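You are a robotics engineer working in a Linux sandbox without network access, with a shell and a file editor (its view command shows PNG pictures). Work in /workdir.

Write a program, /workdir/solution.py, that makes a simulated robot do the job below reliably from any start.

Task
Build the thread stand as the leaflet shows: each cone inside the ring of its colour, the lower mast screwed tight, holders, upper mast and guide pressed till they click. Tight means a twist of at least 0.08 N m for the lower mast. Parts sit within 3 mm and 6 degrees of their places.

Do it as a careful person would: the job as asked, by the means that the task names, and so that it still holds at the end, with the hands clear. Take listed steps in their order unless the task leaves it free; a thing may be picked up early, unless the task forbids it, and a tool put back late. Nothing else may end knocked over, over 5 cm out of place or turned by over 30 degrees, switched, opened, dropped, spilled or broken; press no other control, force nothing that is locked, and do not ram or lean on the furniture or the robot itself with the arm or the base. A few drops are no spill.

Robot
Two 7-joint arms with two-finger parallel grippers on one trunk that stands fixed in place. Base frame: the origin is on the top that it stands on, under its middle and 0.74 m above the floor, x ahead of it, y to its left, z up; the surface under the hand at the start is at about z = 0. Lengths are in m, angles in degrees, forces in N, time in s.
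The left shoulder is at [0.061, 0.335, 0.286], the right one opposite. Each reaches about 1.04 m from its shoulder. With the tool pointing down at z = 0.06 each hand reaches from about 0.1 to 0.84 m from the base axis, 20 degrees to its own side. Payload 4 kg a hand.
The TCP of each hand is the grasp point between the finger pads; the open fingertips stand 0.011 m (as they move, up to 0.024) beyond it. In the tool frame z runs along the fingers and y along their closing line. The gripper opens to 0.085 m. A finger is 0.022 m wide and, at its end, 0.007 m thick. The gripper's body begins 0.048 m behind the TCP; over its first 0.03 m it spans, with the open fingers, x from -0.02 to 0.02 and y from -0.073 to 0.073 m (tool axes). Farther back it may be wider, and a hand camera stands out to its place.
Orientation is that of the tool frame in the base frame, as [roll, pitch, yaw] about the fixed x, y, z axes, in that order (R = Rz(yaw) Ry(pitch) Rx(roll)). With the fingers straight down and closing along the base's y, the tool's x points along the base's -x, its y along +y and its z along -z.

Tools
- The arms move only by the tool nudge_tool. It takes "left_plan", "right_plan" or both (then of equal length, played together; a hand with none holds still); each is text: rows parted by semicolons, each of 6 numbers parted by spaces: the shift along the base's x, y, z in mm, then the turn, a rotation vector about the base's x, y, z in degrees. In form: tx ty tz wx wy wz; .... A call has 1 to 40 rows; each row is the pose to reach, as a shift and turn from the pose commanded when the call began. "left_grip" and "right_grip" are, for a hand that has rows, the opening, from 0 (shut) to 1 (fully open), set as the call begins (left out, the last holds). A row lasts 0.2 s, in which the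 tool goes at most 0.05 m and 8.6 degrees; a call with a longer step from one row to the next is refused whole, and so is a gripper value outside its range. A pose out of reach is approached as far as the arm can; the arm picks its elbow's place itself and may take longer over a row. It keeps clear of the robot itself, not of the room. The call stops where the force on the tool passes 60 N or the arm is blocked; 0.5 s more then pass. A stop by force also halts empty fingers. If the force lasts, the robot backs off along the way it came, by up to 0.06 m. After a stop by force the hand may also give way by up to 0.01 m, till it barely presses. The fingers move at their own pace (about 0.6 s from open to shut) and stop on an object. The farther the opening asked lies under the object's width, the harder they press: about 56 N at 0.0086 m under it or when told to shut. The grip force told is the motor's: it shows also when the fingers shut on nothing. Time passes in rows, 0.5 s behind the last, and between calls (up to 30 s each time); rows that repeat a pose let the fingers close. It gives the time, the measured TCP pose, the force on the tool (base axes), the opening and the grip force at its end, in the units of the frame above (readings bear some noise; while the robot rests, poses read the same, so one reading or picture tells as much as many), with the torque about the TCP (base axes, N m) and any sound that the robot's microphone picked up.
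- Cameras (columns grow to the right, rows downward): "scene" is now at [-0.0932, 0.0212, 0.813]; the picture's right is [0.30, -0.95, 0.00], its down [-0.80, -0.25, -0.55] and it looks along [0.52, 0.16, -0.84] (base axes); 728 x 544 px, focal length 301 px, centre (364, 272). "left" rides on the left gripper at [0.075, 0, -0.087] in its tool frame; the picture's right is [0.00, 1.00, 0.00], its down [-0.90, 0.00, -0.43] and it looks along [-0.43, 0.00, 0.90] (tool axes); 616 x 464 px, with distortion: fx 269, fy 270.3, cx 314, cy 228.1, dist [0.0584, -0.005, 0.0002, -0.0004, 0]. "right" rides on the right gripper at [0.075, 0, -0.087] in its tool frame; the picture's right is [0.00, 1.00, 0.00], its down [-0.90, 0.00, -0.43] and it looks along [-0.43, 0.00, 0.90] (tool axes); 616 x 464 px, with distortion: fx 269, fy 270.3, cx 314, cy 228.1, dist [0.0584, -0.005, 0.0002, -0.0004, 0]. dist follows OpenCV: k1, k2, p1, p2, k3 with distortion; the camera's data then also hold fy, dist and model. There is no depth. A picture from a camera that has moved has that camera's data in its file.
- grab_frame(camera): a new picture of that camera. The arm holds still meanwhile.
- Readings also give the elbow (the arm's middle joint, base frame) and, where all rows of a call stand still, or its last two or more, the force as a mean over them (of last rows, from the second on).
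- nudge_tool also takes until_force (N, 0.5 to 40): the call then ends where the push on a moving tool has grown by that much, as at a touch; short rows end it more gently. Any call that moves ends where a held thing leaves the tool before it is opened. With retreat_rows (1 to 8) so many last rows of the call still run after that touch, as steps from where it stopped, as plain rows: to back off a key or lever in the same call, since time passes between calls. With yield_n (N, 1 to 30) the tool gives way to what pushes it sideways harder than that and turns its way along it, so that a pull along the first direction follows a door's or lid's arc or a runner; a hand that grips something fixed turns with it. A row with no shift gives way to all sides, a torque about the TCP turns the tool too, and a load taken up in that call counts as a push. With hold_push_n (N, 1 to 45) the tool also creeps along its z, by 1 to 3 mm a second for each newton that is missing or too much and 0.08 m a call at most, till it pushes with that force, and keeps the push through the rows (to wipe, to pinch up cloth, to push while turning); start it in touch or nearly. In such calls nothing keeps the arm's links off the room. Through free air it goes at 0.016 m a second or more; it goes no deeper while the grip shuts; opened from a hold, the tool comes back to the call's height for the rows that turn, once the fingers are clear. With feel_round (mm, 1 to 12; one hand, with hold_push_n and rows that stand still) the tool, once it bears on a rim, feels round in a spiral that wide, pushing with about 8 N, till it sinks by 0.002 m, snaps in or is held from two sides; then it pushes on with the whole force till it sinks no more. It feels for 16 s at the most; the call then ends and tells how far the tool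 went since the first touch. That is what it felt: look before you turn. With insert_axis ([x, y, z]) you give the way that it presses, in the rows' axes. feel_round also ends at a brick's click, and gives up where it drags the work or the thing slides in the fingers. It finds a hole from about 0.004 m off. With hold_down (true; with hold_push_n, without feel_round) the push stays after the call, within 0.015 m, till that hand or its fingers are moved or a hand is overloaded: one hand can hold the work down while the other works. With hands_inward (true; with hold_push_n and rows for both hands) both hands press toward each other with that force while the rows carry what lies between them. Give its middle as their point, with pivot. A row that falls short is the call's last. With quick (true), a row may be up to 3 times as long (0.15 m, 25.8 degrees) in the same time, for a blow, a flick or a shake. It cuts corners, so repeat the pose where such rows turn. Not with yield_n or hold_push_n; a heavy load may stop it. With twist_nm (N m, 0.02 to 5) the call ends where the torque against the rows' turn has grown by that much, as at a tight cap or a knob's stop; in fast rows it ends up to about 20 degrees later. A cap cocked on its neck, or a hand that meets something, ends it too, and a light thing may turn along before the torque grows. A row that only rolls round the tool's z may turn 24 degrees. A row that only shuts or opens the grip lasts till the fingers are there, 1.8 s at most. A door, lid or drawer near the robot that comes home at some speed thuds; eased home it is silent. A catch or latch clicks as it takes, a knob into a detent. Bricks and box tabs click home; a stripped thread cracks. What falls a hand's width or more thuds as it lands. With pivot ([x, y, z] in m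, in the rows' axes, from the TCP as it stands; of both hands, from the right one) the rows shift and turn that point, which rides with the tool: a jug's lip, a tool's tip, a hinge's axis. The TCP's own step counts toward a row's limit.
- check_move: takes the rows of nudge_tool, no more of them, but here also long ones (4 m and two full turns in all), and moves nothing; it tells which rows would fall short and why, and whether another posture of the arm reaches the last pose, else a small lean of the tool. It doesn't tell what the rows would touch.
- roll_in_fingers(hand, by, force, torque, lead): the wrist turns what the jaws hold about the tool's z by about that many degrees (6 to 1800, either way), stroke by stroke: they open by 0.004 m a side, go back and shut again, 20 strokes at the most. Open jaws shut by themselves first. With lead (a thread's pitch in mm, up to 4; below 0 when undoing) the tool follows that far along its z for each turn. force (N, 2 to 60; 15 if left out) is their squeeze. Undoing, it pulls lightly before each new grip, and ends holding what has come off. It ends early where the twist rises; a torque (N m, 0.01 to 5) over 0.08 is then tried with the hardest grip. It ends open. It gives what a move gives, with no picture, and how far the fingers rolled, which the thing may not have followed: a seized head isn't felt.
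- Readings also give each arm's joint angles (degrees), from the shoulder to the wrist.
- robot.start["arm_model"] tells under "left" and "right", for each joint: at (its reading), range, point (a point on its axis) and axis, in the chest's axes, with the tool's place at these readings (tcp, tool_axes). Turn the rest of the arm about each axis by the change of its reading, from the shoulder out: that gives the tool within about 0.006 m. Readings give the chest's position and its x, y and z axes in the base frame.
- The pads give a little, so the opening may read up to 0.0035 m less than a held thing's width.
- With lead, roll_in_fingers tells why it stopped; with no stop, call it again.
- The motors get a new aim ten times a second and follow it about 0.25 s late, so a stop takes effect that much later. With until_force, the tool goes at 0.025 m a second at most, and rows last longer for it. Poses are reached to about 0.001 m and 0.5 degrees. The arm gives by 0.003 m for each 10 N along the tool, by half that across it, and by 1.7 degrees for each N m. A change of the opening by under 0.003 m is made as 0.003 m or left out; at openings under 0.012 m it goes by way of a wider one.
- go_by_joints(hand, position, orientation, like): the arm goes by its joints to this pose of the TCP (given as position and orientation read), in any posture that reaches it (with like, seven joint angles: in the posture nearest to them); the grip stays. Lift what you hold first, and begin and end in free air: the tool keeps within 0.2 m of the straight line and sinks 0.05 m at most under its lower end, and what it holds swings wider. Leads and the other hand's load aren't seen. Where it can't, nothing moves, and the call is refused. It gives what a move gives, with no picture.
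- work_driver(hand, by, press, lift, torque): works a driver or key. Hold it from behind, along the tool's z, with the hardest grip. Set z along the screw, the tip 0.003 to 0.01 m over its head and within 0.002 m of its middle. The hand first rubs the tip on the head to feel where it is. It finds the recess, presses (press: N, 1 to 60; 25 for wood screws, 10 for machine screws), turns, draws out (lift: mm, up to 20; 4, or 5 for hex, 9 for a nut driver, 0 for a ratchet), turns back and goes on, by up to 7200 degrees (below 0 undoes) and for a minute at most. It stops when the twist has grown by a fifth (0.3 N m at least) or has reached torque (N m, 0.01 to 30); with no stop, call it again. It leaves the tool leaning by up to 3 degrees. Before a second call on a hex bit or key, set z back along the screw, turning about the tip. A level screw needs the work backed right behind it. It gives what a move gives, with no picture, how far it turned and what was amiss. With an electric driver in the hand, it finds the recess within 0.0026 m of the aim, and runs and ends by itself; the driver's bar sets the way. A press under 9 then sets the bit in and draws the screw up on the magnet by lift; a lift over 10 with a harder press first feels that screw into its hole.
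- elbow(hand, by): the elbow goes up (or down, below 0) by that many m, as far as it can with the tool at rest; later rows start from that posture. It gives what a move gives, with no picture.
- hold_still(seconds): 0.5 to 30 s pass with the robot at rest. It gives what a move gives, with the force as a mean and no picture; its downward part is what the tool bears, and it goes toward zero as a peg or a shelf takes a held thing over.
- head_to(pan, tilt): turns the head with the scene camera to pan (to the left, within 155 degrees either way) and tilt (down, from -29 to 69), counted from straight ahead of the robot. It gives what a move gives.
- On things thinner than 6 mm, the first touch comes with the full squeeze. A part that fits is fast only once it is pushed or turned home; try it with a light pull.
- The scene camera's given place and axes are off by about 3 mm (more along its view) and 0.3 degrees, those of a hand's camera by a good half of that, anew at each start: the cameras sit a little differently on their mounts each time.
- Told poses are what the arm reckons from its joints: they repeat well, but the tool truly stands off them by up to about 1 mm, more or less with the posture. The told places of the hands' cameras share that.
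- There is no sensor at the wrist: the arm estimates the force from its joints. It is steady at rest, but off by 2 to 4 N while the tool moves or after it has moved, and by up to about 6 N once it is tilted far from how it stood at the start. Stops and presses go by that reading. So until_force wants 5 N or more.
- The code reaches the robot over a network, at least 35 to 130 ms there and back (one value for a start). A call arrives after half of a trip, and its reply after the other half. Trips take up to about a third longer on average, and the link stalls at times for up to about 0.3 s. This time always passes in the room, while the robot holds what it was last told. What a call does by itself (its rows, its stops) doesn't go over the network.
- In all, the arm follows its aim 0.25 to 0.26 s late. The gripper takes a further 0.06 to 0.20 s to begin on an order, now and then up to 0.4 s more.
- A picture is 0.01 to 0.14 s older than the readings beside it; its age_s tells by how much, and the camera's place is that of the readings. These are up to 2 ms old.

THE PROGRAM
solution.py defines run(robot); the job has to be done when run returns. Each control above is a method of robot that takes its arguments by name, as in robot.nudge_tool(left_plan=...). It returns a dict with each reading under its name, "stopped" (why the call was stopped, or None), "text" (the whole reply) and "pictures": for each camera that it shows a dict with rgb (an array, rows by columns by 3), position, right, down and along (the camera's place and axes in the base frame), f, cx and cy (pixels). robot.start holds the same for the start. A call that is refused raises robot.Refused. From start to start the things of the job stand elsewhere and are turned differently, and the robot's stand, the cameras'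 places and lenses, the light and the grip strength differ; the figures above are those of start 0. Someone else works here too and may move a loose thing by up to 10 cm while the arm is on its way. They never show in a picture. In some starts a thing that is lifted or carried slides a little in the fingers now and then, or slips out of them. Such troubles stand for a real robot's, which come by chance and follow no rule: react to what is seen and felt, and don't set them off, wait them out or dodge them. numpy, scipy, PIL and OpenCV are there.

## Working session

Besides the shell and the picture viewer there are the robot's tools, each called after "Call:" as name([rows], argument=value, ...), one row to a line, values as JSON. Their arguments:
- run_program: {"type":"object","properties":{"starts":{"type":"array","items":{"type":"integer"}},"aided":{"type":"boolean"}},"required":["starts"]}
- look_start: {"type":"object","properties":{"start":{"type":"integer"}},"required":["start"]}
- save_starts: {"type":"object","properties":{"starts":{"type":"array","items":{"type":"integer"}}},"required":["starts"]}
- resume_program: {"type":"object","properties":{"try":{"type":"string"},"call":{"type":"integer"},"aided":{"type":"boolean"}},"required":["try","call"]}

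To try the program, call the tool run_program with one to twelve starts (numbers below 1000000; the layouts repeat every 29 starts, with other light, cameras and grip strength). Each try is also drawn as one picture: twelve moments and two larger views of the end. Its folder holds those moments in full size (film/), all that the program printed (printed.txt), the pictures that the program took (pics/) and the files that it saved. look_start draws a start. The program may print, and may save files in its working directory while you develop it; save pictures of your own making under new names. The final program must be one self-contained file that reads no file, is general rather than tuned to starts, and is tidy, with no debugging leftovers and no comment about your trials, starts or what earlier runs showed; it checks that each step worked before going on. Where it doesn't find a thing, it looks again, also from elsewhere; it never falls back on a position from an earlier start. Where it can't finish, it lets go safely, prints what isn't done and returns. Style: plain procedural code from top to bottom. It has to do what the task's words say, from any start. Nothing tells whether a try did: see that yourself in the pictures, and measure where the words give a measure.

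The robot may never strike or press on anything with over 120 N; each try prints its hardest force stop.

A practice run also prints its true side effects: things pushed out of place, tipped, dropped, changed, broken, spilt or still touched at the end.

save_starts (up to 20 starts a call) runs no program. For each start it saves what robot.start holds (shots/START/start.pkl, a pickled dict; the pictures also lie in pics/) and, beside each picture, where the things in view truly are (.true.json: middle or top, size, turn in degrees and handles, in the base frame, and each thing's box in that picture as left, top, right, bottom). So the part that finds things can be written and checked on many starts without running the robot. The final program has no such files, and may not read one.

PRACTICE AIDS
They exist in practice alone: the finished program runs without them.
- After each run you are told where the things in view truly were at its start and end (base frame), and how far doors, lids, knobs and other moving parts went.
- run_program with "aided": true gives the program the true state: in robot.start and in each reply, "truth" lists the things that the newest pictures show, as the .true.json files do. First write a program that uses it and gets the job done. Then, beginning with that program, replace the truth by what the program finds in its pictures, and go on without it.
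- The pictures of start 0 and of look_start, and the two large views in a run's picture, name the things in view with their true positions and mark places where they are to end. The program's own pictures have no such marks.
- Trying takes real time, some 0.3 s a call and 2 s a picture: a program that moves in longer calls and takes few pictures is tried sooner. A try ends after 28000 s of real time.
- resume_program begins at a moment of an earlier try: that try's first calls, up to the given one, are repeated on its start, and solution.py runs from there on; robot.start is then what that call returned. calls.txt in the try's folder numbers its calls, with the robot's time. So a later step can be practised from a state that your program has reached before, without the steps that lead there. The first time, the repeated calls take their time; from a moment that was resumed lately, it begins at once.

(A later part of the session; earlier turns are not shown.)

```bash
cd /workdir && cat src/c_room.py src/e_grasp.py
```

```text
# ---------------------------------------------------------------- what the hand must keep clear of

TALLEST, HIGH = 0.27, 0.36
CELL = 0.01
GRID_LOW = np.array([-0.5, -1.2, 0.005])
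GRID_SHAPE = (170, 240, 32)


def radius_at(kind, height):
    radii, heights = np.array(PROFILE[kind]).T
    return np.interp(height, heights, radii)


def length_of(kind):
    return PROFILE[kind][-1][1] if kind in PROFILE else 0.0


def middle_of(thing):
    return thing["foot"] + thing["axis"] * length_of(thing["kind"]) / 2


def axes_of(thing):
    """The thing's own axes as columns: it is turned to its yaw, then tipped straight over onto its axis."""
    x, z = heading(thing["yaw"]), thing["axis"]
    x = unit(x - (x @ z) * (z + UP) / (1.000001 + z[2]))
    return np.column_stack([x, np.cross(z, x), z])


def yaw_of(axis, mark):
    """The yaw of a thing with this axis whose own x points along the mark."""
    return float(bearing(mark - mark[2] * (axis + UP) / (1.000001 + axis[2])))


def tilt_of(thing):
    return float(np.degrees(np.arccos(np.clip(thing["axis"][2], -1, 1))))


def spindle(base, k):
    """The foot of a spindle, counted round the base from the red ring."""
    return base["foot"] + RING_CIRCLE * heading(base["yaw"] + 120 * k) + BASE_TOP * UP


def floor_under(point, margin=0.0):
    """The height of what is under a point: the base or the table."""
    return BASE_TOP * (np.linalg.norm((point - S["base"]["foot"])[:2]) < BASE_RADIUS + margin)


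def sort_of(kind, k):
    return {"kind": kind, **({"colour": COLOURS[k]} if kind == "cone" else {})}


def seat_of(base, kind, k):
    """A part as it sits on the base when fitted; its entry is how far above that it first meets the stand."""
    height, entry = SEAT[kind]
    foot = spindle(base, k) if kind in ("cup", "holder", "cone") else base["foot"] + BASE_TOP * UP
    return {**sort_of(kind, k), "foot": foot + (height - BASE_TOP) * UP, "axis": UP, "yaw": base["yaw"], "entry": entry, "place": k}


def seat_for(kind, k):
    """A part's seat, with the things of the stand that it goes onto."""
    seat = seat_of(S["base"], kind, k)
    under = [part for part in S["things"] if "entry" in part and np.linalg.norm((part["foot"] - seat["foot"])[:2]) < 0.01]
    return {**seat, "on": [S["base"]] + under}


def itself(thing):
    """A thing and what it is threaded on: what a hand that takes it need not keep clear of."""
    return [thing, *thing.get("on", [])]


def built_parts(base):
    return [seat_of(base, kind, k) for kind, k in S["built"]]


def rods_of(thing):
    """A thing as flat-ended rods (from, to, radius)."""
    foot, axis, kind = thing["foot"], thing["axis"], thing["kind"]
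    if kind == "base":
        return [(foot, foot + BASE_TOP * UP, BASE_RADIUS), (foot, foot + STUD_TOP * UP, 0.004)] + [
            (spindle(thing, k), spindle(thing, k) + (SPINDLE_TOP - BASE_TOP) * UP, 0.003) for k in range(3)]
    if kind == "block":
        along = heading(thing["yaw"])
        pegs = [foot + side * 0.028 * along for side in (-1, 1)]
        return [(foot + t * along, foot + t * along + 0.012 * UP, 0.022) for t in np.linspace(-0.034, 0.034, 5)] + [
            (peg, peg + 0.022 * UP, 0.004) for peg in pegs]
    rods = [(foot + z0 * axis, foot + z1 * axis, max(r0, r1))
            for (r0, z0), (r1, z1) in zip(PROFILE[kind][:-1], PROFILE[kind][1:]) if z1 > z0]
    if kind == "guide":
        hub = foot + ARM_HEIGHT * axis
        rods += [(hub, hub + 0.067 * axes_of(thing) @ heading(120 * k), 0.004) for k in range(3)]
    return rods


def rod_gap(points, rods, within=0.08):
    """Distance of each point to the nearest rod."""
    gap = np.full(points.shape[:-1], 1.0)
    low, high = points.reshape(-1, 3).min(0), points.reshape(-1, 3).max(0)
    for a, b, radius in rods:
        if np.any(np.minimum(a, b) - radius - within > high) or np.any(np.maximum(a, b) + radius + within < low):
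            continue
        d = points - (a + b) / 2
        along = d @ unit(b - a)
        side = np.sqrt(np.maximum(np.einsum("...i,...i", d, d) - along ** 2, 0)) - radius
        end = abs(along) - np.linalg.norm(b - a) / 2
        gap = np.minimum(gap, np.hypot(np.maximum(side, 0), np.maximum(end, 0)) + np.minimum(np.maximum(side, end), 0))
    return gap


def leaflet_gap(points):
    gap = np.full(points.shape[:-1], 1.0)
    for leaflet in S["leaflets"]:
        offsets = points - leaflet["foot"]
        along, across = abs(offsets @ heading(leaflet["yaw"])), offsets @ heading(leaflet["yaw"] + 90)
        if np.min(np.maximum(along - 0.21, abs(across) - 0.0965)) > 0.15:
            continue
        for half, corners in EASEL:
            sides = [(a, unit([b[1] - a[1], a[0] - b[0]])) for a, b in zip(corners, corners[1:] + corners[:1])]
            out = np.maximum.reduce([(across - a[0]) * n[0] + (points[..., 2] - a[1]) * n[1] for a, n in sides]
                                    + [points[..., 2] - corners[-1][1]])
            gap = np.minimum(gap, np.hypot(np.maximum(out, 0), np.maximum(along - half, 0)) + np.minimum(np.maximum(out, along - half), 0))
    return gap


def map_gap(points):
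    """Distance of each point to the leaflets and, less a margin, to all that is not known to be free."""
    index = (points.reshape(-1, 3) - GRID_LOW) / CELL
    over = np.maximum(index[:, 2] - GRID_SHAPE[2] + 1, 0) * CELL
    gap = ndimage.map_coordinates(S["room"], index.T, order=1, mode="nearest") + 0.7 * over - 0.003
    return np.minimum(gap.reshape(points.shape[:-1]), leaflet_gap(points))


def beyond_table(points):
    """How far each point lies outside what is sure to be table: the span of all that was seen standing on it."""
    ways = heading(np.arange(0, 360, 5)).T
    feet = np.array(S["stood"] + [arm["shoulder"] for arm in S["arm"].values()])
    return (points @ ways - (feet @ ways).max(0)).max(-1)


def ground_gap(points):
    """Distance of each point to where the table is not known to be bare."""
    gap = ndimage.map_coordinates(S["ground"], ((points - GRID_LOW) / CELL)[:, :2].T, order=1, mode="nearest")
    return np.minimum(gap, leaflet_gap(points * [1, 1, 0]))


def high_pose(hand, swing, reach=0.3):
    place = S["arm"][hand]["shoulder"] + reach * heading(swing)
    return np.array([place[0], place[1], HIGH, swing, 0, 0])


def parking_pose(hand):
    return high_pose(hand, 110 if hand == "left" else -110, 0.27)


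def fixed_rods():
    """The head's post and the arms' columns."""
    return [(np.zeros(3), 0.1 * UP, 0.052), (np.array([-0.06, 0, 0.1]), np.array([0.075, 0, 0.1]), 0.026),
            (np.array([0.0, 0, 0.1]), np.array([-0.08, 0, 0.9]), 0.025)] + [
        (S["arm"][hand]["shoulder"] * [1, 1, 0], S["arm"][hand]["shoulder"] + 0.05 * UP, 0.05) for hand in HANDS]


def other_arm(hand, as_is):
    """The other arm: as it stands, or as it will stand when parked."""
    other = HANDS[hand == "left"]
    shoulder, (tcp, axes) = S["arm"][other]["shoulder"], measured(other)
    elbow = np.array(S["reading"][other + "_elbow"])
    if not as_is:
        q = parking_pose(other)
        tcp, axes, elbow = q[:3], frame(q), posture(other, q)[0]
    wrist = tcp - 0.31 * axes[:, 2]
    return [(shoulder, elbow + 0.12 * (elbow - shoulder), 0.055), (elbow, wrist + 0.12 * (wrist - elbow), 0.055),
            (wrist, tcp + 0.02 * axes[:, 2], 0.09)]


def slack(hand, q, width, skip=(), load=None, as_is=False):
    """For each pose, the room to spare between the arm and all else (below 0: too near or out of reach)."""
    q = np.asarray(q, float)
    balls = hand_balls(width)
    if load is not None:
        balls = np.vstack([balls, load])
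    elbow, wrist, roll, spare = posture(hand, q)
    points = q[..., None, :3] + np.einsum("...ij,bj->...bi", frame(q), balls[:, :3])
    radius, wanted = balls[:, 3], balls[:, 4]
    rods = [rod for thing in S["things"] if not any(thing is other for other in skip) for rod in rods_of(thing)]
    shoulder = S["arm"][hand]["shoulder"]
    body = fixed_rods() + other_arm(hand, as_is)
    gap = np.minimum(np.minimum(rod_gap(points, rods), map_gap(points)) - wanted, rod_gap(points, body) - 0.01) - radius
    gap = np.minimum(gap, np.where(wanted > 0.003, points[..., 2] - radius - wanted, 1)).min(-1)
    t = np.linspace(0, 1, 6)[:, None]
    links = np.concatenate([wrist[..., None, :] * (1 - t) + elbow[..., None, :] * t,
                            elbow[..., None, :] * (1 - t[1:4]) + shoulder * t[1:4]], -2)
    body = [rod for rod in body if np.linalg.norm(rod[1] - shoulder) > 0.06]
    gap = np.minimum(gap, np.minimum(rod_gap(links, body) - 0.06, map_gap(links) - 0.067).min(-1))
    return np.minimum(gap, 0.002 * spare)


def roll_spare(hand, q):
    return 166 - abs(posture(hand, np.asarray(q, float))[2])


def rolled(hand):
    """The present angle of the arm's last joint, counted like a posture's roll."""
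    return S["arm"][hand]["roll sign"] * S["reading"][hand + "_joint angles"][6]


def path_slack(hand, points, width, skip=(), load=None):
    """The least room to spare on a path, excused near its ends as far as the ends themselves lack it."""
    path = subdivide(points, 0.02, 10)
    roll = np.unwrap(posture(hand, path)[2], period=360)
    roll += rolled(hand) - roll[0]
    if np.any(abs(roll) > max(168, abs(roll[0]) + 3)) or abs(roll[-1]) > 168:
        return -1.0
    room = slack(hand, path, width, skip, load, as_is=True)
    travelled = np.r_[0, np.cumsum(np.linalg.norm(np.diff(path * [1, 1, 1, 0.002, 0.002, 0.002], axis=0), axis=1))]
    wanted = np.minimum.reduce([0.012 + 0 * room, room[0] - 0.003 + 0.15 * travelled,
                                room[-1] - 0.003 + 0.15 * (travelled[-1] - travelled)])
    return float((room - wanted).min())


def routes(hand, start, goal):
    """Ways from one pose to another, the plain ones first."""
    shoulder = S["arm"][hand]["shoulder"]
    rng = np.random.default_rng(0)
    ends = [np.r_[goal[:3], start[3] + wrap(goal[3] - start[3]) + lap, goal[4:]] for lap in (0, 360, -360)]
    ends = [end for end in ends if abs(end[3] - start[3]) < 520]
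    a, b = start[:3] - shoulder, goal[:3] - shoulder
    for end in ends:
        yield [start, end]
    lowest = max(start[2], goal[2])
    for height in [lowest] + [h for h in (0.09, 0.13, 0.17, 0.21, 0.25, 0.30, 0.35, 0.41) if h > lowest + 0.015]:
        for end in ends:
            first, last = np.r_[start[:2], height, start[3:]], np.r_[end[:2], height, end[3:]]
            yield [start, first, last, end]
            t = np.linspace(0, 1, 6)[1:-1]
            for bulge in (0.0, 0.1, -0.1):
                reach = np.hypot(*a[:2]) * (1 - t) + np.hypot(*b[:2]) * t + bulge * np.sin(np.pi * t)
                arc = first + t[:, None] * (last - first)
                arc[:, :2] = (shoulder + reach[:, None] * heading(bearing(a) * (1 - t) + bearing(b) * t))[:, :2]
                yield [start, first, *arc, last, end]
    for _ in range(400):
        end = ends[rng.integers(len(ends))]
        side = rng.uniform(min(bearing(a), bearing(b)) - 30, max(bearing(a), bearing(b)) + 30)
        middle = (shoulder + rng.uniform(0.25, 0.6) * heading(side))[:2]
        height = rng.uniform(0.18, 0.42)
        yield [start, raised(start, rng.uniform(0, max(height - start[2], 0))),
               np.r_[middle, height, start[3], start[4:] * rng.integers(2)], np.r_[middle, height, end[3], end[4:] * rng.integers(2)],
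               raised(end, rng.uniform(0, max(height - end[2], 0))), end]


def find_route(hand, goal, width, skip=(), load=None, then=()):
    """A clear way to the goal that the robot can go, and on through the poses of `then`; or None."""
    start, refusals = pose_of(hand), 0
    for points in routes(hand, start, np.asarray(goal, float)):
        if path_slack(hand, points, width, skip, load) < 0:
            continue
        points = [b for a, b in zip(points[:-1], points[1:]) if np.any(abs(b - a) > 1e-6)] or points[-1:]
        onward = [np.r_[q[:3], points[-1][3] + wrap(q[3] - points[-1][3]), q[4:]] for q in then]
        if in_reach(hand, points + onward):
            return points
        refusals += 1
        if refusals >= 3:
            break
    return None


def lift_elbow(hand):
    top = posture(hand, pose_of(hand))[0][2]
    if S["reading"][hand + "_elbow"][2] < top - 0.04:
        command("elbow", hand, by=float(top - S["reading"][hand + "_elbow"][2]))


def travel(hand, goal, width=None, skip=(), load=None, then=()):
    """Goes to the goal through free air; False if there is no way."""
    points = find_route(hand, goal, max(opening(hand), width or 0), skip, load, then)
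    if points is None:
        return False
    reply = follow(hand, points, width)
    if reply["stopped"]:
        raise Trouble("the %s hand was stopped on its way: %s" % (hand, reply["stopped"]))
    if np.linalg.norm(measured(hand)[0] - goal[:3]) > 0.01:
        raise Trouble("the %s hand fell short" % hand)
    return True


def swing_to(hand, goal):
    """Rises over everything, then goes by the joints into the plain posture with the elbow up."""
    arm, here = S["arm"][hand], pose_of(hand)
    if here[2] < HIGH - 0.015:
        out = here[:3] - arm["shoulder"]
        roll = posture(hand, here)[2] + np.clip(rolled(hand), -120, 120) - rolled(hand)
        lifted = [high_pose(hand, bearing(out) + aside, np.clip(np.hypot(*out[:2]), 0.27, far)) + [0, 0, 0, roll, 0, 0]
                  for aside in (0, 20, -20, 45, -45) for far in (0.55, 0.42)]
        if not any(slack(hand, q, opening(hand), as_is=True) > 0 and travel(hand, q) for q in lifted):
            raise Trouble("the %s hand finds no way up" % hand)
    swing = bearing(goal[:3] - arm["shoulder"])
    for _ in range(3):
        try:
            reply = command("go_by_joints", hand, position=goal[:3].tolist(), like=[float(arm["swing sign"] * swing), -5, 0, 105, 0, 80, 0],
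                            orientation=Rotation.from_matrix(frame(goal)).as_euler("xyz", degrees=True).tolist())
        except S["robot"].Refused:
            travel(hand, high_pose(hand, (bearing(pose_of(hand)[:3] - arm["shoulder"]) + swing) / 2))
            continue
        if reply["stopped"]:
            raise Trouble("the %s arm was stopped on its way: %s" % (hand, reply["stopped"]))
        return
    if not travel(hand, goal):
        raise Trouble("the %s arm finds no way round" % hand)


def park(hand):
    """Puts an arm out of the way, high up beside the robot."""
    if not S["parked"][hand]:
        swing_to(hand, parking_pose(hand))
        S["parked"][hand] = True


def use(hand, toward):
    """Clears the other arm away and readies this one for work at a point."""
    park(HANDS[hand == "left"])
    joints = S["reading"][hand + "_joint angles"]
    if S["parked"][hand] or abs(joints[0]) > 160 or abs(joints[2]) > 100 or abs(joints[4]) > 135 or joints[5] < 0:
        S["parked"][hand] = False
        swing = bearing(toward - S["arm"][hand]["shoulder"])
        limits = (-55, 120) if hand == "left" else (-120, 55)
        swing_to(hand, high_pose(hand, np.clip(swing, *limits)))
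    lift_elbow(hand)



# ---------------------------------------------------------------- choosing grips

# Height on the part where the pads' middle line meets its axis, that point's distance from
# the fingertips, and the part's width there.
GRIP = {"cup": (0.0075, 0.0055, 0.057), "holder": (0.026, 0.010, 0.036), "cone": (0.078, 0.008, 0.039),
        "lower": (0.072, 0.012, 0.015), "upper": (0.062, 0.012, 0.015), "guide": (0.019, 0.007, 0.025)}
LYING_GRIP = {"lower": (0.050, 0.010, 0.015), "upper": (0.040, 0.009, 0.015), "cone": (0.050, 0.012, 0.044),
              "holder": (0.020, 0.010, 0.037)}
LYING_SLOPE = {"lower": 0.047, "upper": 0.0, "cone": 0.09, "holder": 0.14, "cup": -0.36}
FIT_LEANS = (0, -5, 5, -9, 9)
MOVE_LEANS = (0, -10, 10, -20, 20, -30, 30, -40, 40)
RAISE_LEANS = (-45, 45, -35, 35, -55, 55, -27, 27)
# For a lying part in a tight spot: the pads' shift along it, and the tilt of the closing line.
VARIANTS = [(shift, tilt) for tilt in (0, 8, -8, 15, -15) for shift in (0.0, -0.016, 0.014, 0.026)]
# How much wider than a part the jaws open, and the room to spare that is plenty.
PLAY, ENOUGH = 0.013, 0.006


def upright(thing):
    return thing["axis"][2] > 0.9


def grip_of(thing):
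    return GRIP[thing["kind"]] if upright(thing) else {**GRIP, **LYING_GRIP}[thing["kind"]]


def pad_reach(thing, lean):
    """How far beyond the TCP the part's axis is to pass the pads."""
    _, depth, width = grip_of(thing)
    return fingertip(width) - depth - 0.006 * abs(np.sin(np.radians(lean)))


def grip_poses(thing, yaws, lean, shift=0.0, tilt=0.0):
    """Poses that take the thing between the pads, with the fingertips off the floor and off a guide's arms."""
    height, _, width = grip_of(thing)
    point, q = thing["foot"] + (height + shift) * thing["axis"], np.zeros((len(yaws), 6))
    q[:, 3], q[:, 4], q[:, 5] = yaws, lean, tilt
    q[:, :3] = point - pad_reach(thing, lean) * frame(q)[..., 2]
    floors = [(UP, floor_under(point) + 0.0018)] + [(thing["axis"], thing["foot"] @ thing["axis"] + 0.010)] * (thing["kind"] == "guide")
    for up, level in floors:
        least = level + abs(up @ frame(q)) @ [0.011, (width + PLAY) / 2 + 0.005, fingertip(width)]
        q[:, :3] += np.maximum(least - q[:, :3] @ up, 0)[:, None] * up
    return q


def grip_yaws(thing):
    """The hand's yaws for a grip, in groups that each hold the thing alike."""
    if TRUE_TO < tilt_of(thing) < 180 - 2 * TRUE_TO:
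        return [bearing(thing["axis"]) + np.array([turn]) for turn in (0, 180)]
    if thing["kind"] == "guide":
        return [thing["yaw"] + turn + np.arange(0, 360, 120) for turn in (0, 60, 30, 90)]
    if thing["kind"] == "holder":
        return [thing["yaw"] + np.arange(0, 360, 60)]
    return [np.arange(0, 360, 10)]


def in_hand(thing, p, axes):
    """The thing's place in the frame of a tool at p."""
    return {"kind": thing["kind"], "foot": axes.T @ (thing["foot"] - p) * [1, 0, 1], "axis": unit(axes.T @ thing["axis"] * [1, 0, 1]),
            "mark": axes.T @ axes_of(thing)[:, 0], "width": grip_of(thing)[2]}


def load_balls(held):
    """A held thing as balls in the tool frame."""
    kind, balls = held["kind"], []
    side = np.cross(held["axis"], held["mark"])
    if kind == "cup":
        balls = [(*(held["foot"] + 0.006 * held["axis"] + 0.022 * (np.cos(a) * held["mark"] + np.sin(a) * side)), 0.007)
                 for a in np.radians(np.arange(0, 360, 30))]
    else:
        for height in np.arange(0.004, length_of(kind), 0.012):
            radius = radius_at(kind, height)
            balls.append((*(held["foot"] + max(height, 0.7 * radius) * held["axis"]), radius))
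    if kind == "guide":
        balls += [(*(held["foot"] + ARM_HEIGHT * held["axis"] + r * (np.cos(a) * held["mark"] + np.sin(a) * side)), 0.007)
                  for a in np.radians([0, 120, 240]) for r in (0.03, 0.045, 0.06)]
    return np.array([(*ball, 0.002) for ball in balls])


def set_poses(held, goal, yaws=None):
    """Poses that bring the held thing to the goal; the hand's yaw is free where the thing's is."""
    slope = np.degrees(np.arctan2(-held["axis"][0], -held["axis"][2]))
    if upright(goal):
        lean = slope
        if goal["kind"] == "guide" and "entry" in goal:
            yaws = goal["yaw"] - bearing(frame([0, 0, 0, 0, lean, 0]) @ held["mark"]) + np.arange(0, 360, 120)
        elif yaws is None:
            yaws = np.arange(0, 360, 10)
    else:
        tilt = np.degrees(np.arccos(goal["axis"][2]))
        lean = min(slope + tilt, slope - tilt, key=lambda a: abs(wrap(a)))
        yaws = [bearing(goal["axis"]) - bearing(frame([0, 0, 0, 0, lean, 0]) @ held["axis"])]
    q = np.zeros((len(yaws), 6))
    q[:, 3], q[:, 4] = yaws, wrap(lean)
    q[:, :3] = goal["foot"] - frame(q) @ held["foot"]
    return q


def way_out(q, thing):
    """Poses from a grip on a thing out into free air; one that rests on or against others is lifted well up."""
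    return way_up(q, 0.06 if thing.get("askew") or floor_under(middle_of(thing)) else 0.02, 0.045)


def way_up(q, lift, back):
    """Poses that lead up, then back along the fingers."""
    way = np.stack([raised(q, h) for h in (0, lift / 2, lift, lift, lift)])
    way[3, ..., :3] -= back / 2 * frame(q)[..., 2]
    way[4, ..., :3] -= back * frame(q)[..., 2]
    return way


def way_off(q, goal):
    """Poses from the goal up to where the thing is clear of its seat, or the hand of the thing."""
    return way_up(q, goal["entry"] + 0.02, 0.0) if "entry" in goal else way_up(q, 0.03, 0.04)


def rated(hand, way, width, skip, load):
    """The poses that begin these ways, the best first, and what each is worth."""
    room = np.minimum(0.002 * roll_spare(hand, way).min(0), 0.002 * posture(hand, way)[3].min(0))
    least = -0.001 if S["held"] else 0.0
    for part, opened, carried in ((way, width + PLAY, None), (way[2:], width, load), (way[:1], width, None)):
        good = room > least
        if good.any():
            room[good] = np.minimum(room[good], slack(hand, part[:, good], opened, skip, carried).min(0))
    for shunned_hand, q in S["shunned"]:
        near = (np.linalg.norm(way[0, :, :3] - q[:3], axis=1) < 0.012) & (abs(wrap(way[0, :, 3] - q[3])) < 8)
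        room[near & (shunned_hand == hand) & (abs(way[0, :, 4:] - q[4:]).max(1) < 4)] = -1
    worth = np.minimum(room, ENOUGH) + 0.05 * np.minimum(room, 0.03) - 4e-6 * abs(posture(hand, way[0])[2])
    order = [k for k in np.argsort(-worth) if room[k] > least]
    return way[0][order], worth[order]


def pads_sit_well(thing, q):
    """Whether the shut pads meet a lying thing where it has the grip's width, and nowhere wider."""
    width = grip_of(thing)[2]
    pads = hand_balls(width)[:16]
    gaps = rod_gap(q[:3] + pads[:, :3] @ frame(q).T, rods_of(thing)) - pads[:, 3]
    return -0.0025 < gaps.min() < 0.0015


def grips(thing, leans, skip, variants=VARIANTS[:1]):
    """The ways of holding a thing that leave room: (hand, held, poses, worth)."""
    found = []
    for hand, lean, yaws in itertools.product(HANDS, leans, grip_yaws(thing)):
        options = []
        for shift, tilt in VARIANTS[:1] if upright(thing) or thing["kind"] not in LYING_GRIP else variants:
            q = grip_poses(thing, yaws, lean, shift, tilt)
            if (shift or tilt) and not pads_sit_well(thing, q[0]):
                continue
            held = in_hand(thing, q[0, :3], frame(q[0]))
            if thing["kind"] == "guide" and held["axis"][2] > -0.75:
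                continue
            poses, worth = rated(hand, way_out(q, thing), held["width"], skip, load_balls(held))
            if len(poses):
                options.append((hand, held, poses, worth[0] - 6e-5 * abs(tilt) - 0.01 * abs(shift)))
                if worth[0] > ENOUGH - 0.001:
                    break
        found += sorted(options, key=lambda option: -option[3])[:1]
    return sorted(found, key=lambda option: -option[3])


def placings(hand, held, goal, skip):
    q = set_poses(held, goal)
    if abs(q[0, 4]) > (71 if S["held"] else 66):
        return [], []
    return rated(hand, way_off(q, goal), held["width"], [*skip, *goal.get("on", [])], load_balls(held))


def best_move(options, goal, skip):
    """The best of these grips for taking the thing to the goal: (worth, hand, poses, goal), or None."""
    best = None
    for hand, held, poses, worth in options:
        lean_cost = (4e-4 if "entry" in goal else 1e-5) * abs(poses[0, 4])
        if best and worth - lean_cost < best[0] + 0.0003:
            continue
        worths = placings(hand, held, goal, skip)[1]
        if len(worths) and (not best or min(worth, worths[0]) - lean_cost > best[0]):
            best = (min(worth, worths[0]) - lean_cost, hand, poses, goal)
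    return best


def free_spots(thing, margin):
    """Places on the bare table with room round them, the roomiest and handiest first."""
    x, y = np.meshgrid(np.arange(0.12, 0.66, 0.01), np.arange(-0.62, 0.62, 0.01))
    points = np.column_stack([x.ravel(), y.ravel(), 0.006 + 0 * x.ravel()])
    rods = [rod for other in S["things"] if other is not thing for rod in rods_of(other)]
    rods += fixed_rods()
    room = np.minimum(rod_gap(points, rods, 0.15), ground_gap(points))
    tall = np.minimum(rod_gap(points + 0.1 * UP, rods, 0.15), map_gap(points + 0.12 * UP))
    reach = np.min([abs(np.hypot(*(points - S["arm"][hand]["shoulder"])[:, :2].T) - 0.42) for hand in HANDS], 0)
    worth = np.minimum(room, 0.06) + 0.5 * np.minimum(tall, 0.14) - 0.15 * reach
    outside = beyond_table(points)
    worth -= 0.05 * np.linalg.norm(points - S["base"]["foot"], axis=1) + 0.3 * np.maximum(outside + 0.02, 0)
    worth[(room < margin) | (outside > 0.04)] = -1
    spots = []
    while worth.max() > -1 and len(spots) < 16:
        spots.append(points[worth.argmax()] * [1, 1, 0])
        worth[np.linalg.norm(points - spots[-1], axis=1) < 0.06] = -1
    return spots


def stood_up(thing, foot):
    return {**thing, "foot": foot, "axis": UP, "askew": False}


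def laid_down(thing, middle, direction):
    """The thing as it would lie on the table; a cup, as it must be let go to fall onto its foot."""
    kind = thing["kind"]
    axis = unit(heading(direction) - LYING_SLOPE[kind] * UP)
    foot = (middle - 0.5 * length_of(kind) * axis) * [1, 1, 0] + radius_at(kind, 0.004) * UP
    return {**thing, "foot": foot, "axis": axis, "yaw": direction + 90.0, "askew": False}


def room_for(thing):
    return 0.075 if thing["kind"] == "guide" else radius_at(thing["kind"], 0.004) + 0.015


def direct_move(thing, seat, skip=None):
    """The best move of a standing thing straight to its seat, or None."""
    skip, leans = skip or itself(thing), FIT_LEANS[:1] if thing["kind"] == "lower" else FIT_LEANS
    return best_move(grips(thing, leans, skip), seat, skip) if tilt_of(thing) < TRUE_TO else None


def lying_places(thing):
    """Ways in which the thing could lie on the table with room round it."""
    rods = [rod for other in S["things"] if other is not thing for rod in rods_of(other)]
    for spot, direction in itertools.product(free_spots(thing, 0.03), range(0, 360, 30)):
        lying = laid_down(thing, spot, direction)
        line = lying["foot"] + np.linspace(0, length_of(thing["kind"]), 6)[:, None] * lying["axis"]
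        if min(rod_gap(line, rods).min(), ground_gap(line).min()) > radius_at(thing["kind"], 0.004) + 0.012:
            yield lying


def next_move(thing, seat):
    """The next move on a thing's way to its seat: straight there, or first to a better place on the table."""
    skip, choices = itself(thing), []

    def offer(move, *later):
        if move:
            choices.append((min(move[0], *later), *move[1:]))
        return bool(move) and choices[-1][0] > 0.004

    leans = MOVE_LEANS + RAISE_LEANS if thing.get("askew") else MOVE_LEANS if upright(thing) else RAISE_LEANS
    first_grips = grips(thing, leans, skip, VARIANTS)
    done, stands = offer(direct_move(thing, seat), 1), []
    for spot in [] if done else free_spots(thing, room_for(thing)):
        stand = stood_up(thing, spot)
        onward = direct_move(stand, seat, skip)
        if onward:
            stands.append((stand, onward[0]))
            done = offer(best_move(first_grips, stand, skip), onward[0])
            if done:
                break
    if done or upright(thing) or thing["kind"] not in LYING_SLOPE:
        first_grips = []
    elif not thing.get("askew"):
        first_grips = grips(thing, MOVE_LEANS, skip, VARIANTS)
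    for lying in lying_places(thing) if first_grips else []:
        second_grips = grips(lying, RAISE_LEANS[:4], skip)
        move = second_grips and best_move(first_grips, lying, skip)
        for stand, worth in stands[:4] if move else []:
            onward = best_move(second_grips, stand, skip)
            if onward and (offer(move, onward[0], worth) or choices[-1][0] > first_grips[0][3] - 0.001):
                return max(choices, key=lambda choice: choice[0])
    return max(choices, key=lambda choice: choice[0], default=None)


def clearing_move(thing):
    """A move that takes a loose part out of the way of a good grip on this thing: (part, move), or None."""
    loose = [other for other in S["things"] if other is not thing and other["kind"] in GRIP and "entry" not in other and upright(other)]
    plans = []
    for hand, held, poses, worth in grips(thing, MOVE_LEANS, [thing] + loose, VARIANTS):
        hindering = [part for part in loose if slack(hand, way_out(poses[0], thing), held["width"] + PLAY,
                                                     [thing] + [other for other in loose if other is not part]).min() < min(worth, 0.005) - 0.001]
        if hindering:
            plans.append((min(worth, ENOUGH) - 0.001 * len(hindering) - 0.0005 * (hindering[0]["kind"] == "upper"), hindering[0]))
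    for worth, part in sorted(plans, key=lambda plan: -plan[0])[:6]:
        options = grips(part, MOVE_LEANS, [part])
        spots = [spot for spot in free_spots(part, room_for(part)) if np.linalg.norm(spot - middle_of(thing)) > 0.16]
        for spot in spots if options else []:
            stand = stood_up(part, spot)
            move = best_move(options, stand, [part])
            if move and move[0] > 0.002 and grips(stand, FIT_LEANS[:1], [part]):
                return part, (min(worth, move[0]), *move[1:])
    return None
```

```bash
cd /workdir && cat src/f_survey.py src/dev_log.py
```

```text
# ---------------------------------------------------------------- looking about

CAMERA_AT = np.array([0.075, 0.0, -0.087])
CAMERA_VIEW = unit([-0.21, 0.0, 0.98])
HIGH_VIEWS, CLOSE_VIEWS = (0.33, 0.37), (0.14, 0.18, 0.23, 0.28, 0.33)
WORK_CENTRE = np.array([0.35, 0.0, 0.0])


def view_poses(hand, point, heights, facing=None):
    """Poses that have the point in the middle of the camera's free view, the best first."""
    yaw, lean, height = (a.ravel() for a in np.meshgrid(np.arange(0.0, 360, 15), [-32.0, -22, -12, -2, 8, 18, 28], heights))
    q = np.column_stack([0 * yaw, 0 * yaw, height, yaw, lean, 0 * yaw])
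    camera, sight = frame(q) @ CAMERA_AT, frame(q) @ CAMERA_VIEW
    q[:, :2] = (point - camera + sight * ((height + camera[:, 2] - point[2]) / sight[:, 2])[:, None])[:, :2]
    cost = abs(lean + 12) / 20 + abs(posture(hand, q)[2]) / 150 + 10 * (height - heights[0])
    if facing is not None:
        cost += abs(wrap(yaw - facing, 180)) / 40
    good = np.minimum(slack(hand, q, FULL_OPENING), 0.002 * roll_spare(hand, q)) > 0.012
    good &= np.sign(S["arm"][hand]["shoulder"][1]) * bearing(q[:, :3] - S["arm"][hand]["shoulder"]) > -90
    order = [k for k in np.argsort(cost) if good[k]]
    return q[order], cost[order]


def look_over(points, facings, heights):
    """Takes a picture over each point, with the hand that stands best for it."""
    plans = {hand: [] for hand in HANDS}
    for point, facing in zip(points, facings):
        options = {hand: view_poses(hand, point, heights, facing) for hand in HANDS}
        options = {hand: option for hand, option in options.items() if len(option[0])}
        if options:
            hand = min(options, key=lambda h: options[h][1][0] + 0.5 * np.linalg.norm(point - S["arm"][h]["shoulder"]))
            plans[hand].append(options[hand][0])
    views = []
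    for hand in sorted(HANDS, key=lambda h: S["parked"][h]):
        side = 1 if hand == "left" else -1
        for poses in sorted(plans[hand], key=lambda q: -side * bearing(q[0, :3] - S["arm"][hand]["shoulder"])):
            use(hand, poses[0, :3])
            if any(travel(hand, q, FULL_OPENING) for q in poses[:12:3]):
                views.append(snap(hand))
    return views



def look_round(centre, radius, count, heights=HIGH_VIEWS):
    angles = bearing(centre) + (np.arange(count) + 0.5) * 360 / count
    return look_over([centre + radius * heading(angle) for angle in angles], angles, heights)


def look_closely(things):
    """Takes close pictures of each thing from four sides."""
    sides = [(middle_of(thing), bearing(middle_of(thing) if upright(thing) else thing["axis"]) + turn)
             for thing in things for turn in (45, 135, 225, 315)]
    return look_over([point + 0.05 * heading(side) for point, side in sides], [side for _, side in sides], CLOSE_VIEWS)


def look_for_base():
    """Finds the base with the head's camera, turning the head if need be; returns the pictures."""
    pan, tilt = S["robot"].start["head pan, tilt"]
    views = []
    for turn in (0, 35, -35):
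        if abs(S["reading"]["head pan, tilt"][0] - pan - turn) > 2:
            command("head_to", pan=pan + turn, tilt=tilt)
        views.append(snap("scene"))
        base = find_base(views, WORK_CENTRE, 0.6)
        if base:
            break
    else:
        views += look_round(WORK_CENTRE, 0.25, 6)
        base = find_base(views, WORK_CENTRE, 0.6)
    if not base:
        raise Trouble("the base is not to be seen")
    S["base"] = base
    return views


def is_plain(thing, earlier):
    """Whether a thing that was found needs no closer look: it shows well, and stands on the table where it stood."""
    stayed = not earlier or any(same_sort(thing, was) and np.linalg.norm(thing["foot"] - was["foot"]) < 0.01 for was in earlier)
    return thing["likeness"] > 0.5 and (thing["kind"] == "block" or stayed and tilt_of(thing) < TRUE_TO and not floor_under(thing["foot"]))


def survey(steps):
    """Finds the base and the loose parts for these steps, and maps what else stands about."""
    wanted = [{"kind": "block"}] + [sort_of(*step) for step in steps]
    kind, places = steps[0][0], [k for kind, k in steps if kind == steps[0][0]]
    earlier = [thing for thing in S["things"] if "place" not in thing and thing["kind"] != "base"]
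    for hand in HANDS:
        park(hand)
    views = look_for_base()
    centre = S["base"]["foot"]
    views += look_over([centre], [bearing(centre)], HIGH_VIEWS) + look_round(centre, 0.33, 6)
    S["base"] = find_base(views, centre, 0.15) or S["base"]
    calibrate(views)
    inspected, known, fallen, rings = [], [], [], [(0.18, 5), (0.52, 10)]
    for rounds_left in range(6, -1, -1):
        stand = [S["base"]] + built_parts(S["base"])
        S["things"] = list(stand)
        seated = [part_on_seat(sort_of(kind, j), k, views_on(seat_for(kind, k), views)[0][:3] or views[:1])
                  for k in places for j in (places if kind == "cone" else [k])]
        found, doubts = find_things(views, wanted, known, seated + fallen + [tried(thing, views) for thing in earlier])
        S["things"] += found
        map_room(views, anew=True)
        known = [thing for thing in found if is_plain(thing, earlier)]
        S["stood"] = S["stood"] or [thing["foot"] for thing in stand + known + S["leaflets"]]
        missing = sorts_among([sort for sort in less(wanted, found) if sort["kind"] != "block"])
        unsure = []
        for thing in [thing for thing in found if not is_plain(thing, earlier)] + (strange_spots(views)[:2] if missing else []) + doubts[:2]:
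            if rounds_left and all(np.linalg.norm((middle_of(thing) - point)[:2]) > 0.035 for point in inspected):
                inspected.append(middle_of(thing))
                unsure.append(thing)
        if unsure:
            views += look_closely(unsure)
            for thing in unsure:
                for sort in missing if thing["kind"] == "spot" else [sort for sort in sorts_among(wanted[1:]) if same_sort(sort, thing)]:
                    fallen.append(find_fallen(sort, middle_of(thing), views_on(thing, views)[0][:4], stand + known))
        elif rings and missing and rounds_left:
            views += look_round(centre, *rings.pop(0))
        else:
            break


def locate(thing, views, reach=0.006, others=()):
    """Fits a known thing anew to fresh pictures; False if they don't bear it out."""
    others = [other for other in S["things"] if other is not thing and other["kind"] != "block"] + list(others)
    fitted = fit_on_table(thing, views, others, reach, 0.002 if "on" in thing else 0.0001)
    match, points = edge_match(fitted, views[-1], others)
    if match < 0.33 or points < 25:
        return False
    thing.update(fitted)
    return True


def locate_stand(view, others=()):
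    """Fits the base anew to a picture and moves the parts on it along; False if it isn't seen."""
    base = S["base"]
    hiding = built_parts(base) + list(others)
    fitted = fit_on_table(base, [view], hiding, 0.004)
    if edge_match(fitted, view, hiding)[0] < 0.45:
        fitted = find_base([view], base["foot"], 0.15)
    if fitted:
        base.update(fitted)
        for part in S["things"]:
            if "entry" in part:
                part.update(seat_of(base, part["kind"], part["place"]))
    return bool(fitted)


def check_unmoved(views, skip=()):
    """Raises Trouble if a picture shows bare table where a thing should be."""
    for thing in S["things"]:
        if thing["kind"] in ("base", "block", "lower") or "entry" in thing or any(thing is other for other in skip):
            continue
        if any(body_share(thing, view, view["bare"] * view["class"]["lit"]) > 0.55 and edge_match(thing, view)[0] < 0.25 for view in views):
            raise Trouble("the %s is no longer where it was" % thing["kind"])

import resource,time,traceback,pickle,builtins
_L=open('log.txt','w');_T={'truth':[]}
_NAMES={'cup':'cone cup','holder':'cone holder','lower':'lower mast','upper':'upper mast','guide':'thread guide','cone':'thread cone','base':'stand base','block':'peg block'}
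def log(*a):
    _L.write('%4.0f #%d '%(S['reading']['time_s'],_T.get('n',0))+' '.join(str(x) for x in a)+'\n');_L.flush()
def print(*a):
    log('PRINT',*a);builtins.print('%.0f'%S['reading']['time_s'],*a)
def _mm(v,n=0): return '['+' '.join('%.*f'%(n,1000*x) for x in v)+']'
def _q(q): return _mm(q[:3])+'('+' '.join('%.0f'%x for x in q[3:])+')'
def _err(t):
    c=[x for x in _T['truth'] if (t.get('colour','')+' '+_NAMES[t['kind']]).strip() in x['name'] and 'size' in x]
    if not c: return '-'
    m=middle_of(t)
    if t['kind']=='guide': c=[{**x,'centre':np.array(x['centre'])-0.015*heading(x['yaw']-90)} for x in c]
    x=min(c,key=lambda x:np.linalg.norm(m-x['centre']));d=m-x['centre']
    yaw={'base':wrap(t['yaw']-x['yaw']+90),'guide':wrap(t['yaw']-x['yaw']+90,120),'holder':wrap(t['yaw']-x['yaw'],60)}.get(t['kind'])
    return 'e'+_mm(d[:2] if t['kind'] in('base','block') else d,1)+(' y%.0f'%yaw if yaw is not None else '')+(' tilt %.0f/%.0f'%(np.degrees(np.arccos(min(t['axis'][2],1))),x['tilt']) if x['tilt'] or t['axis'][2]<0.9997 else '')
class _Robot:
    def __init__(s,r): s.r=r;s.start=r.start;s.Refused=r.Refused
    def __getattr__(s,name):
        def call(**k):
            try: rep=getattr(s.r,name)(**k)
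            except s.Refused as e:
                log('REFUSED',name,str(e)[:200]);raise
            finally: _T['n']=_T.get('n',0)+1
            if name=='grab_frame': _T['truth']=rep.get('truth',[]);_T['pics']=_T.get('pics',-1)+1
            st=rep.get('stopped')
            if rep.get('heard') or st and 'force on the tool changed' not in st or name=='roll_in_fingers': log('   *',name,str(st)[:150],rep.get('heard') or '',rep.get('fingers rolled') or '')
            return rep
        return call
def _wrap(name,after,before=None):
    f=globals()[name]
    def g(*a,**k):
        b=before(*a,**k) if before else None
        t0=time.process_time();r=f(*a,**k);_T['cpu']=time.process_time()-t0
        try: after(r,b,*a,**k)
        except Exception: log('logfail',name,traceback.format_exc()[-200:])
        return r
    globals()[name]=g
def _survey(r,b,wanted):
    log('SURVEY cpu %.0f'%_T['cpu'],'MB',resource.getrusage(0).ru_maxrss//1024,len(S['things'])-1-len(S['built']),'of',len(wanted)+1,'leaflets',len(S['leaflets']),[(t['kind'],round(t['likeness'],2),_mm(t['foot']),'' if upright(t) else 'lying') for t in S['things'] if t.get('likeness',1)<0.55 or not upright(t)])
    _T['w']=_T.get('w',0)+1
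    pickle.dump({k:(S[k].astype(np.float16) if k=='room' else S[k]) for k in('things','room','ground','mount','leaflets','built')},open('world%d.pkl'%_T['w'],'wb'))
_wrap('survey',_survey)
_wrap('look_closely',lambda r,b,things:log('  close looks',[(t['kind'],round(t.get('likeness',0),2),_mm(t['foot'])) for t in things],len(r)))
_wrap('travel',lambda r,b,hand,*a,**k:(S['reading'][hand+'_joint angles'][5]<8 or abs(S['reading'][hand+'_joint angles'][4])>130) and log('  WRIST',hand,r,S['reading'][hand+'_joint angles'],_q(pose_of(hand))))
_wrap('plan_next',lambda r,b:log('PLAN',r[0]['kind'],r[1],r[2],_q(r[3][0]),'seat' if 'entry' in r[4] else _mm(r[4]['foot'])+('' if upright(r[4]) else 'lying'),'cpu %.0f'%_T['cpu'] if _T['cpu']>3 else ''))
def _loc(r,b,t,views,reach=0.006,*a,**k):
    if reach!=0.004: log('  locate',t['kind'],r,'%.2f'%edge_match(t,views[-1])[0],'d'+_mm(t['foot']-b,1),_err(t))
_wrap('locate',_loc,lambda t,*a,**k:t['foot'].copy())
def _hold(r,b,view):
    t=held_thing(*view['tool']);h=S['held']
    log('  hold %.2f'%edge_match(t,view)[0],'w%.1f'%(1000*opening(h['hand'])),'F%.0f'%S['reading'][h['hand']+'_finger_force'],'d'+_mm((h['foot']-b['foot'])[::2],1),'%.1f'%np.degrees(np.cross(b['axis'],h['axis'])[1]),_err(t))
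def _prehold(v):
    _T.setdefault('holds',[]).append({'pic':_T['pics'],'held':{k:(dict(x) if k=='thing' else x) for k,x in S['held'].items()},'tool':v['tool'],'width':opening(v['camera']),'mount':dict(S['mount']),'truth':_err(held_thing(*v['tool']))})
    _T['holds'][-1]['held']['thing'].pop('on',0)
    pickle.dump(_T['holds'],open('holds.pkl','wb'));return dict(S['held'])
_wrap('see_hold',_hold,_prehold)
_wrap('locate_stand',lambda r,b,view,others=():log('  stand',r,'%.2f'%edge_match(S['base'],view,built_parts(S['base'])+list(others))[0],'d'+_mm((S['base']['foot']-b[0])[:2],1),'%.1f'%wrap(S['base']['yaw']-b[1]),_err(S['base'])),lambda *a:(S['base']['foot'].copy(),S['base']['yaw']))
_wrap('sink',lambda r,b,hand,q:log('  sink %.1f'%(1000*r),'off',_mm((pose_of(hand)-q)[:2],1),'lean %.1f'%q[4]))
_wrap('press',lambda r,b,hand,q,*a,**k:log('  press %.1f'%(1000*(pose_of(hand)[2]-q[2])),S['sounds'],'F%.0f'%S['reading'][hand+'_force'][2]))
_wrap('part_on_seat',lambda r,b,sort,k,views:(len(views)==1 or r['likeness']>0.3) and log('  SEATED',r['kind'],k,'%.2f h%.1f t%.0f'%(r['likeness'],1000*(r['foot'][2]-SEAT[r['kind']][0]),np.degrees(np.arccos(min(1,r['axis'][2])))),is_home(r),'truth',_err(seat_of(S['base'],r['kind'],k))))
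_run=run
def run(robot):
    try: _run(_Robot(robot))
    except Exception:
        log('CRASH',traceback.format_exc());raise
```

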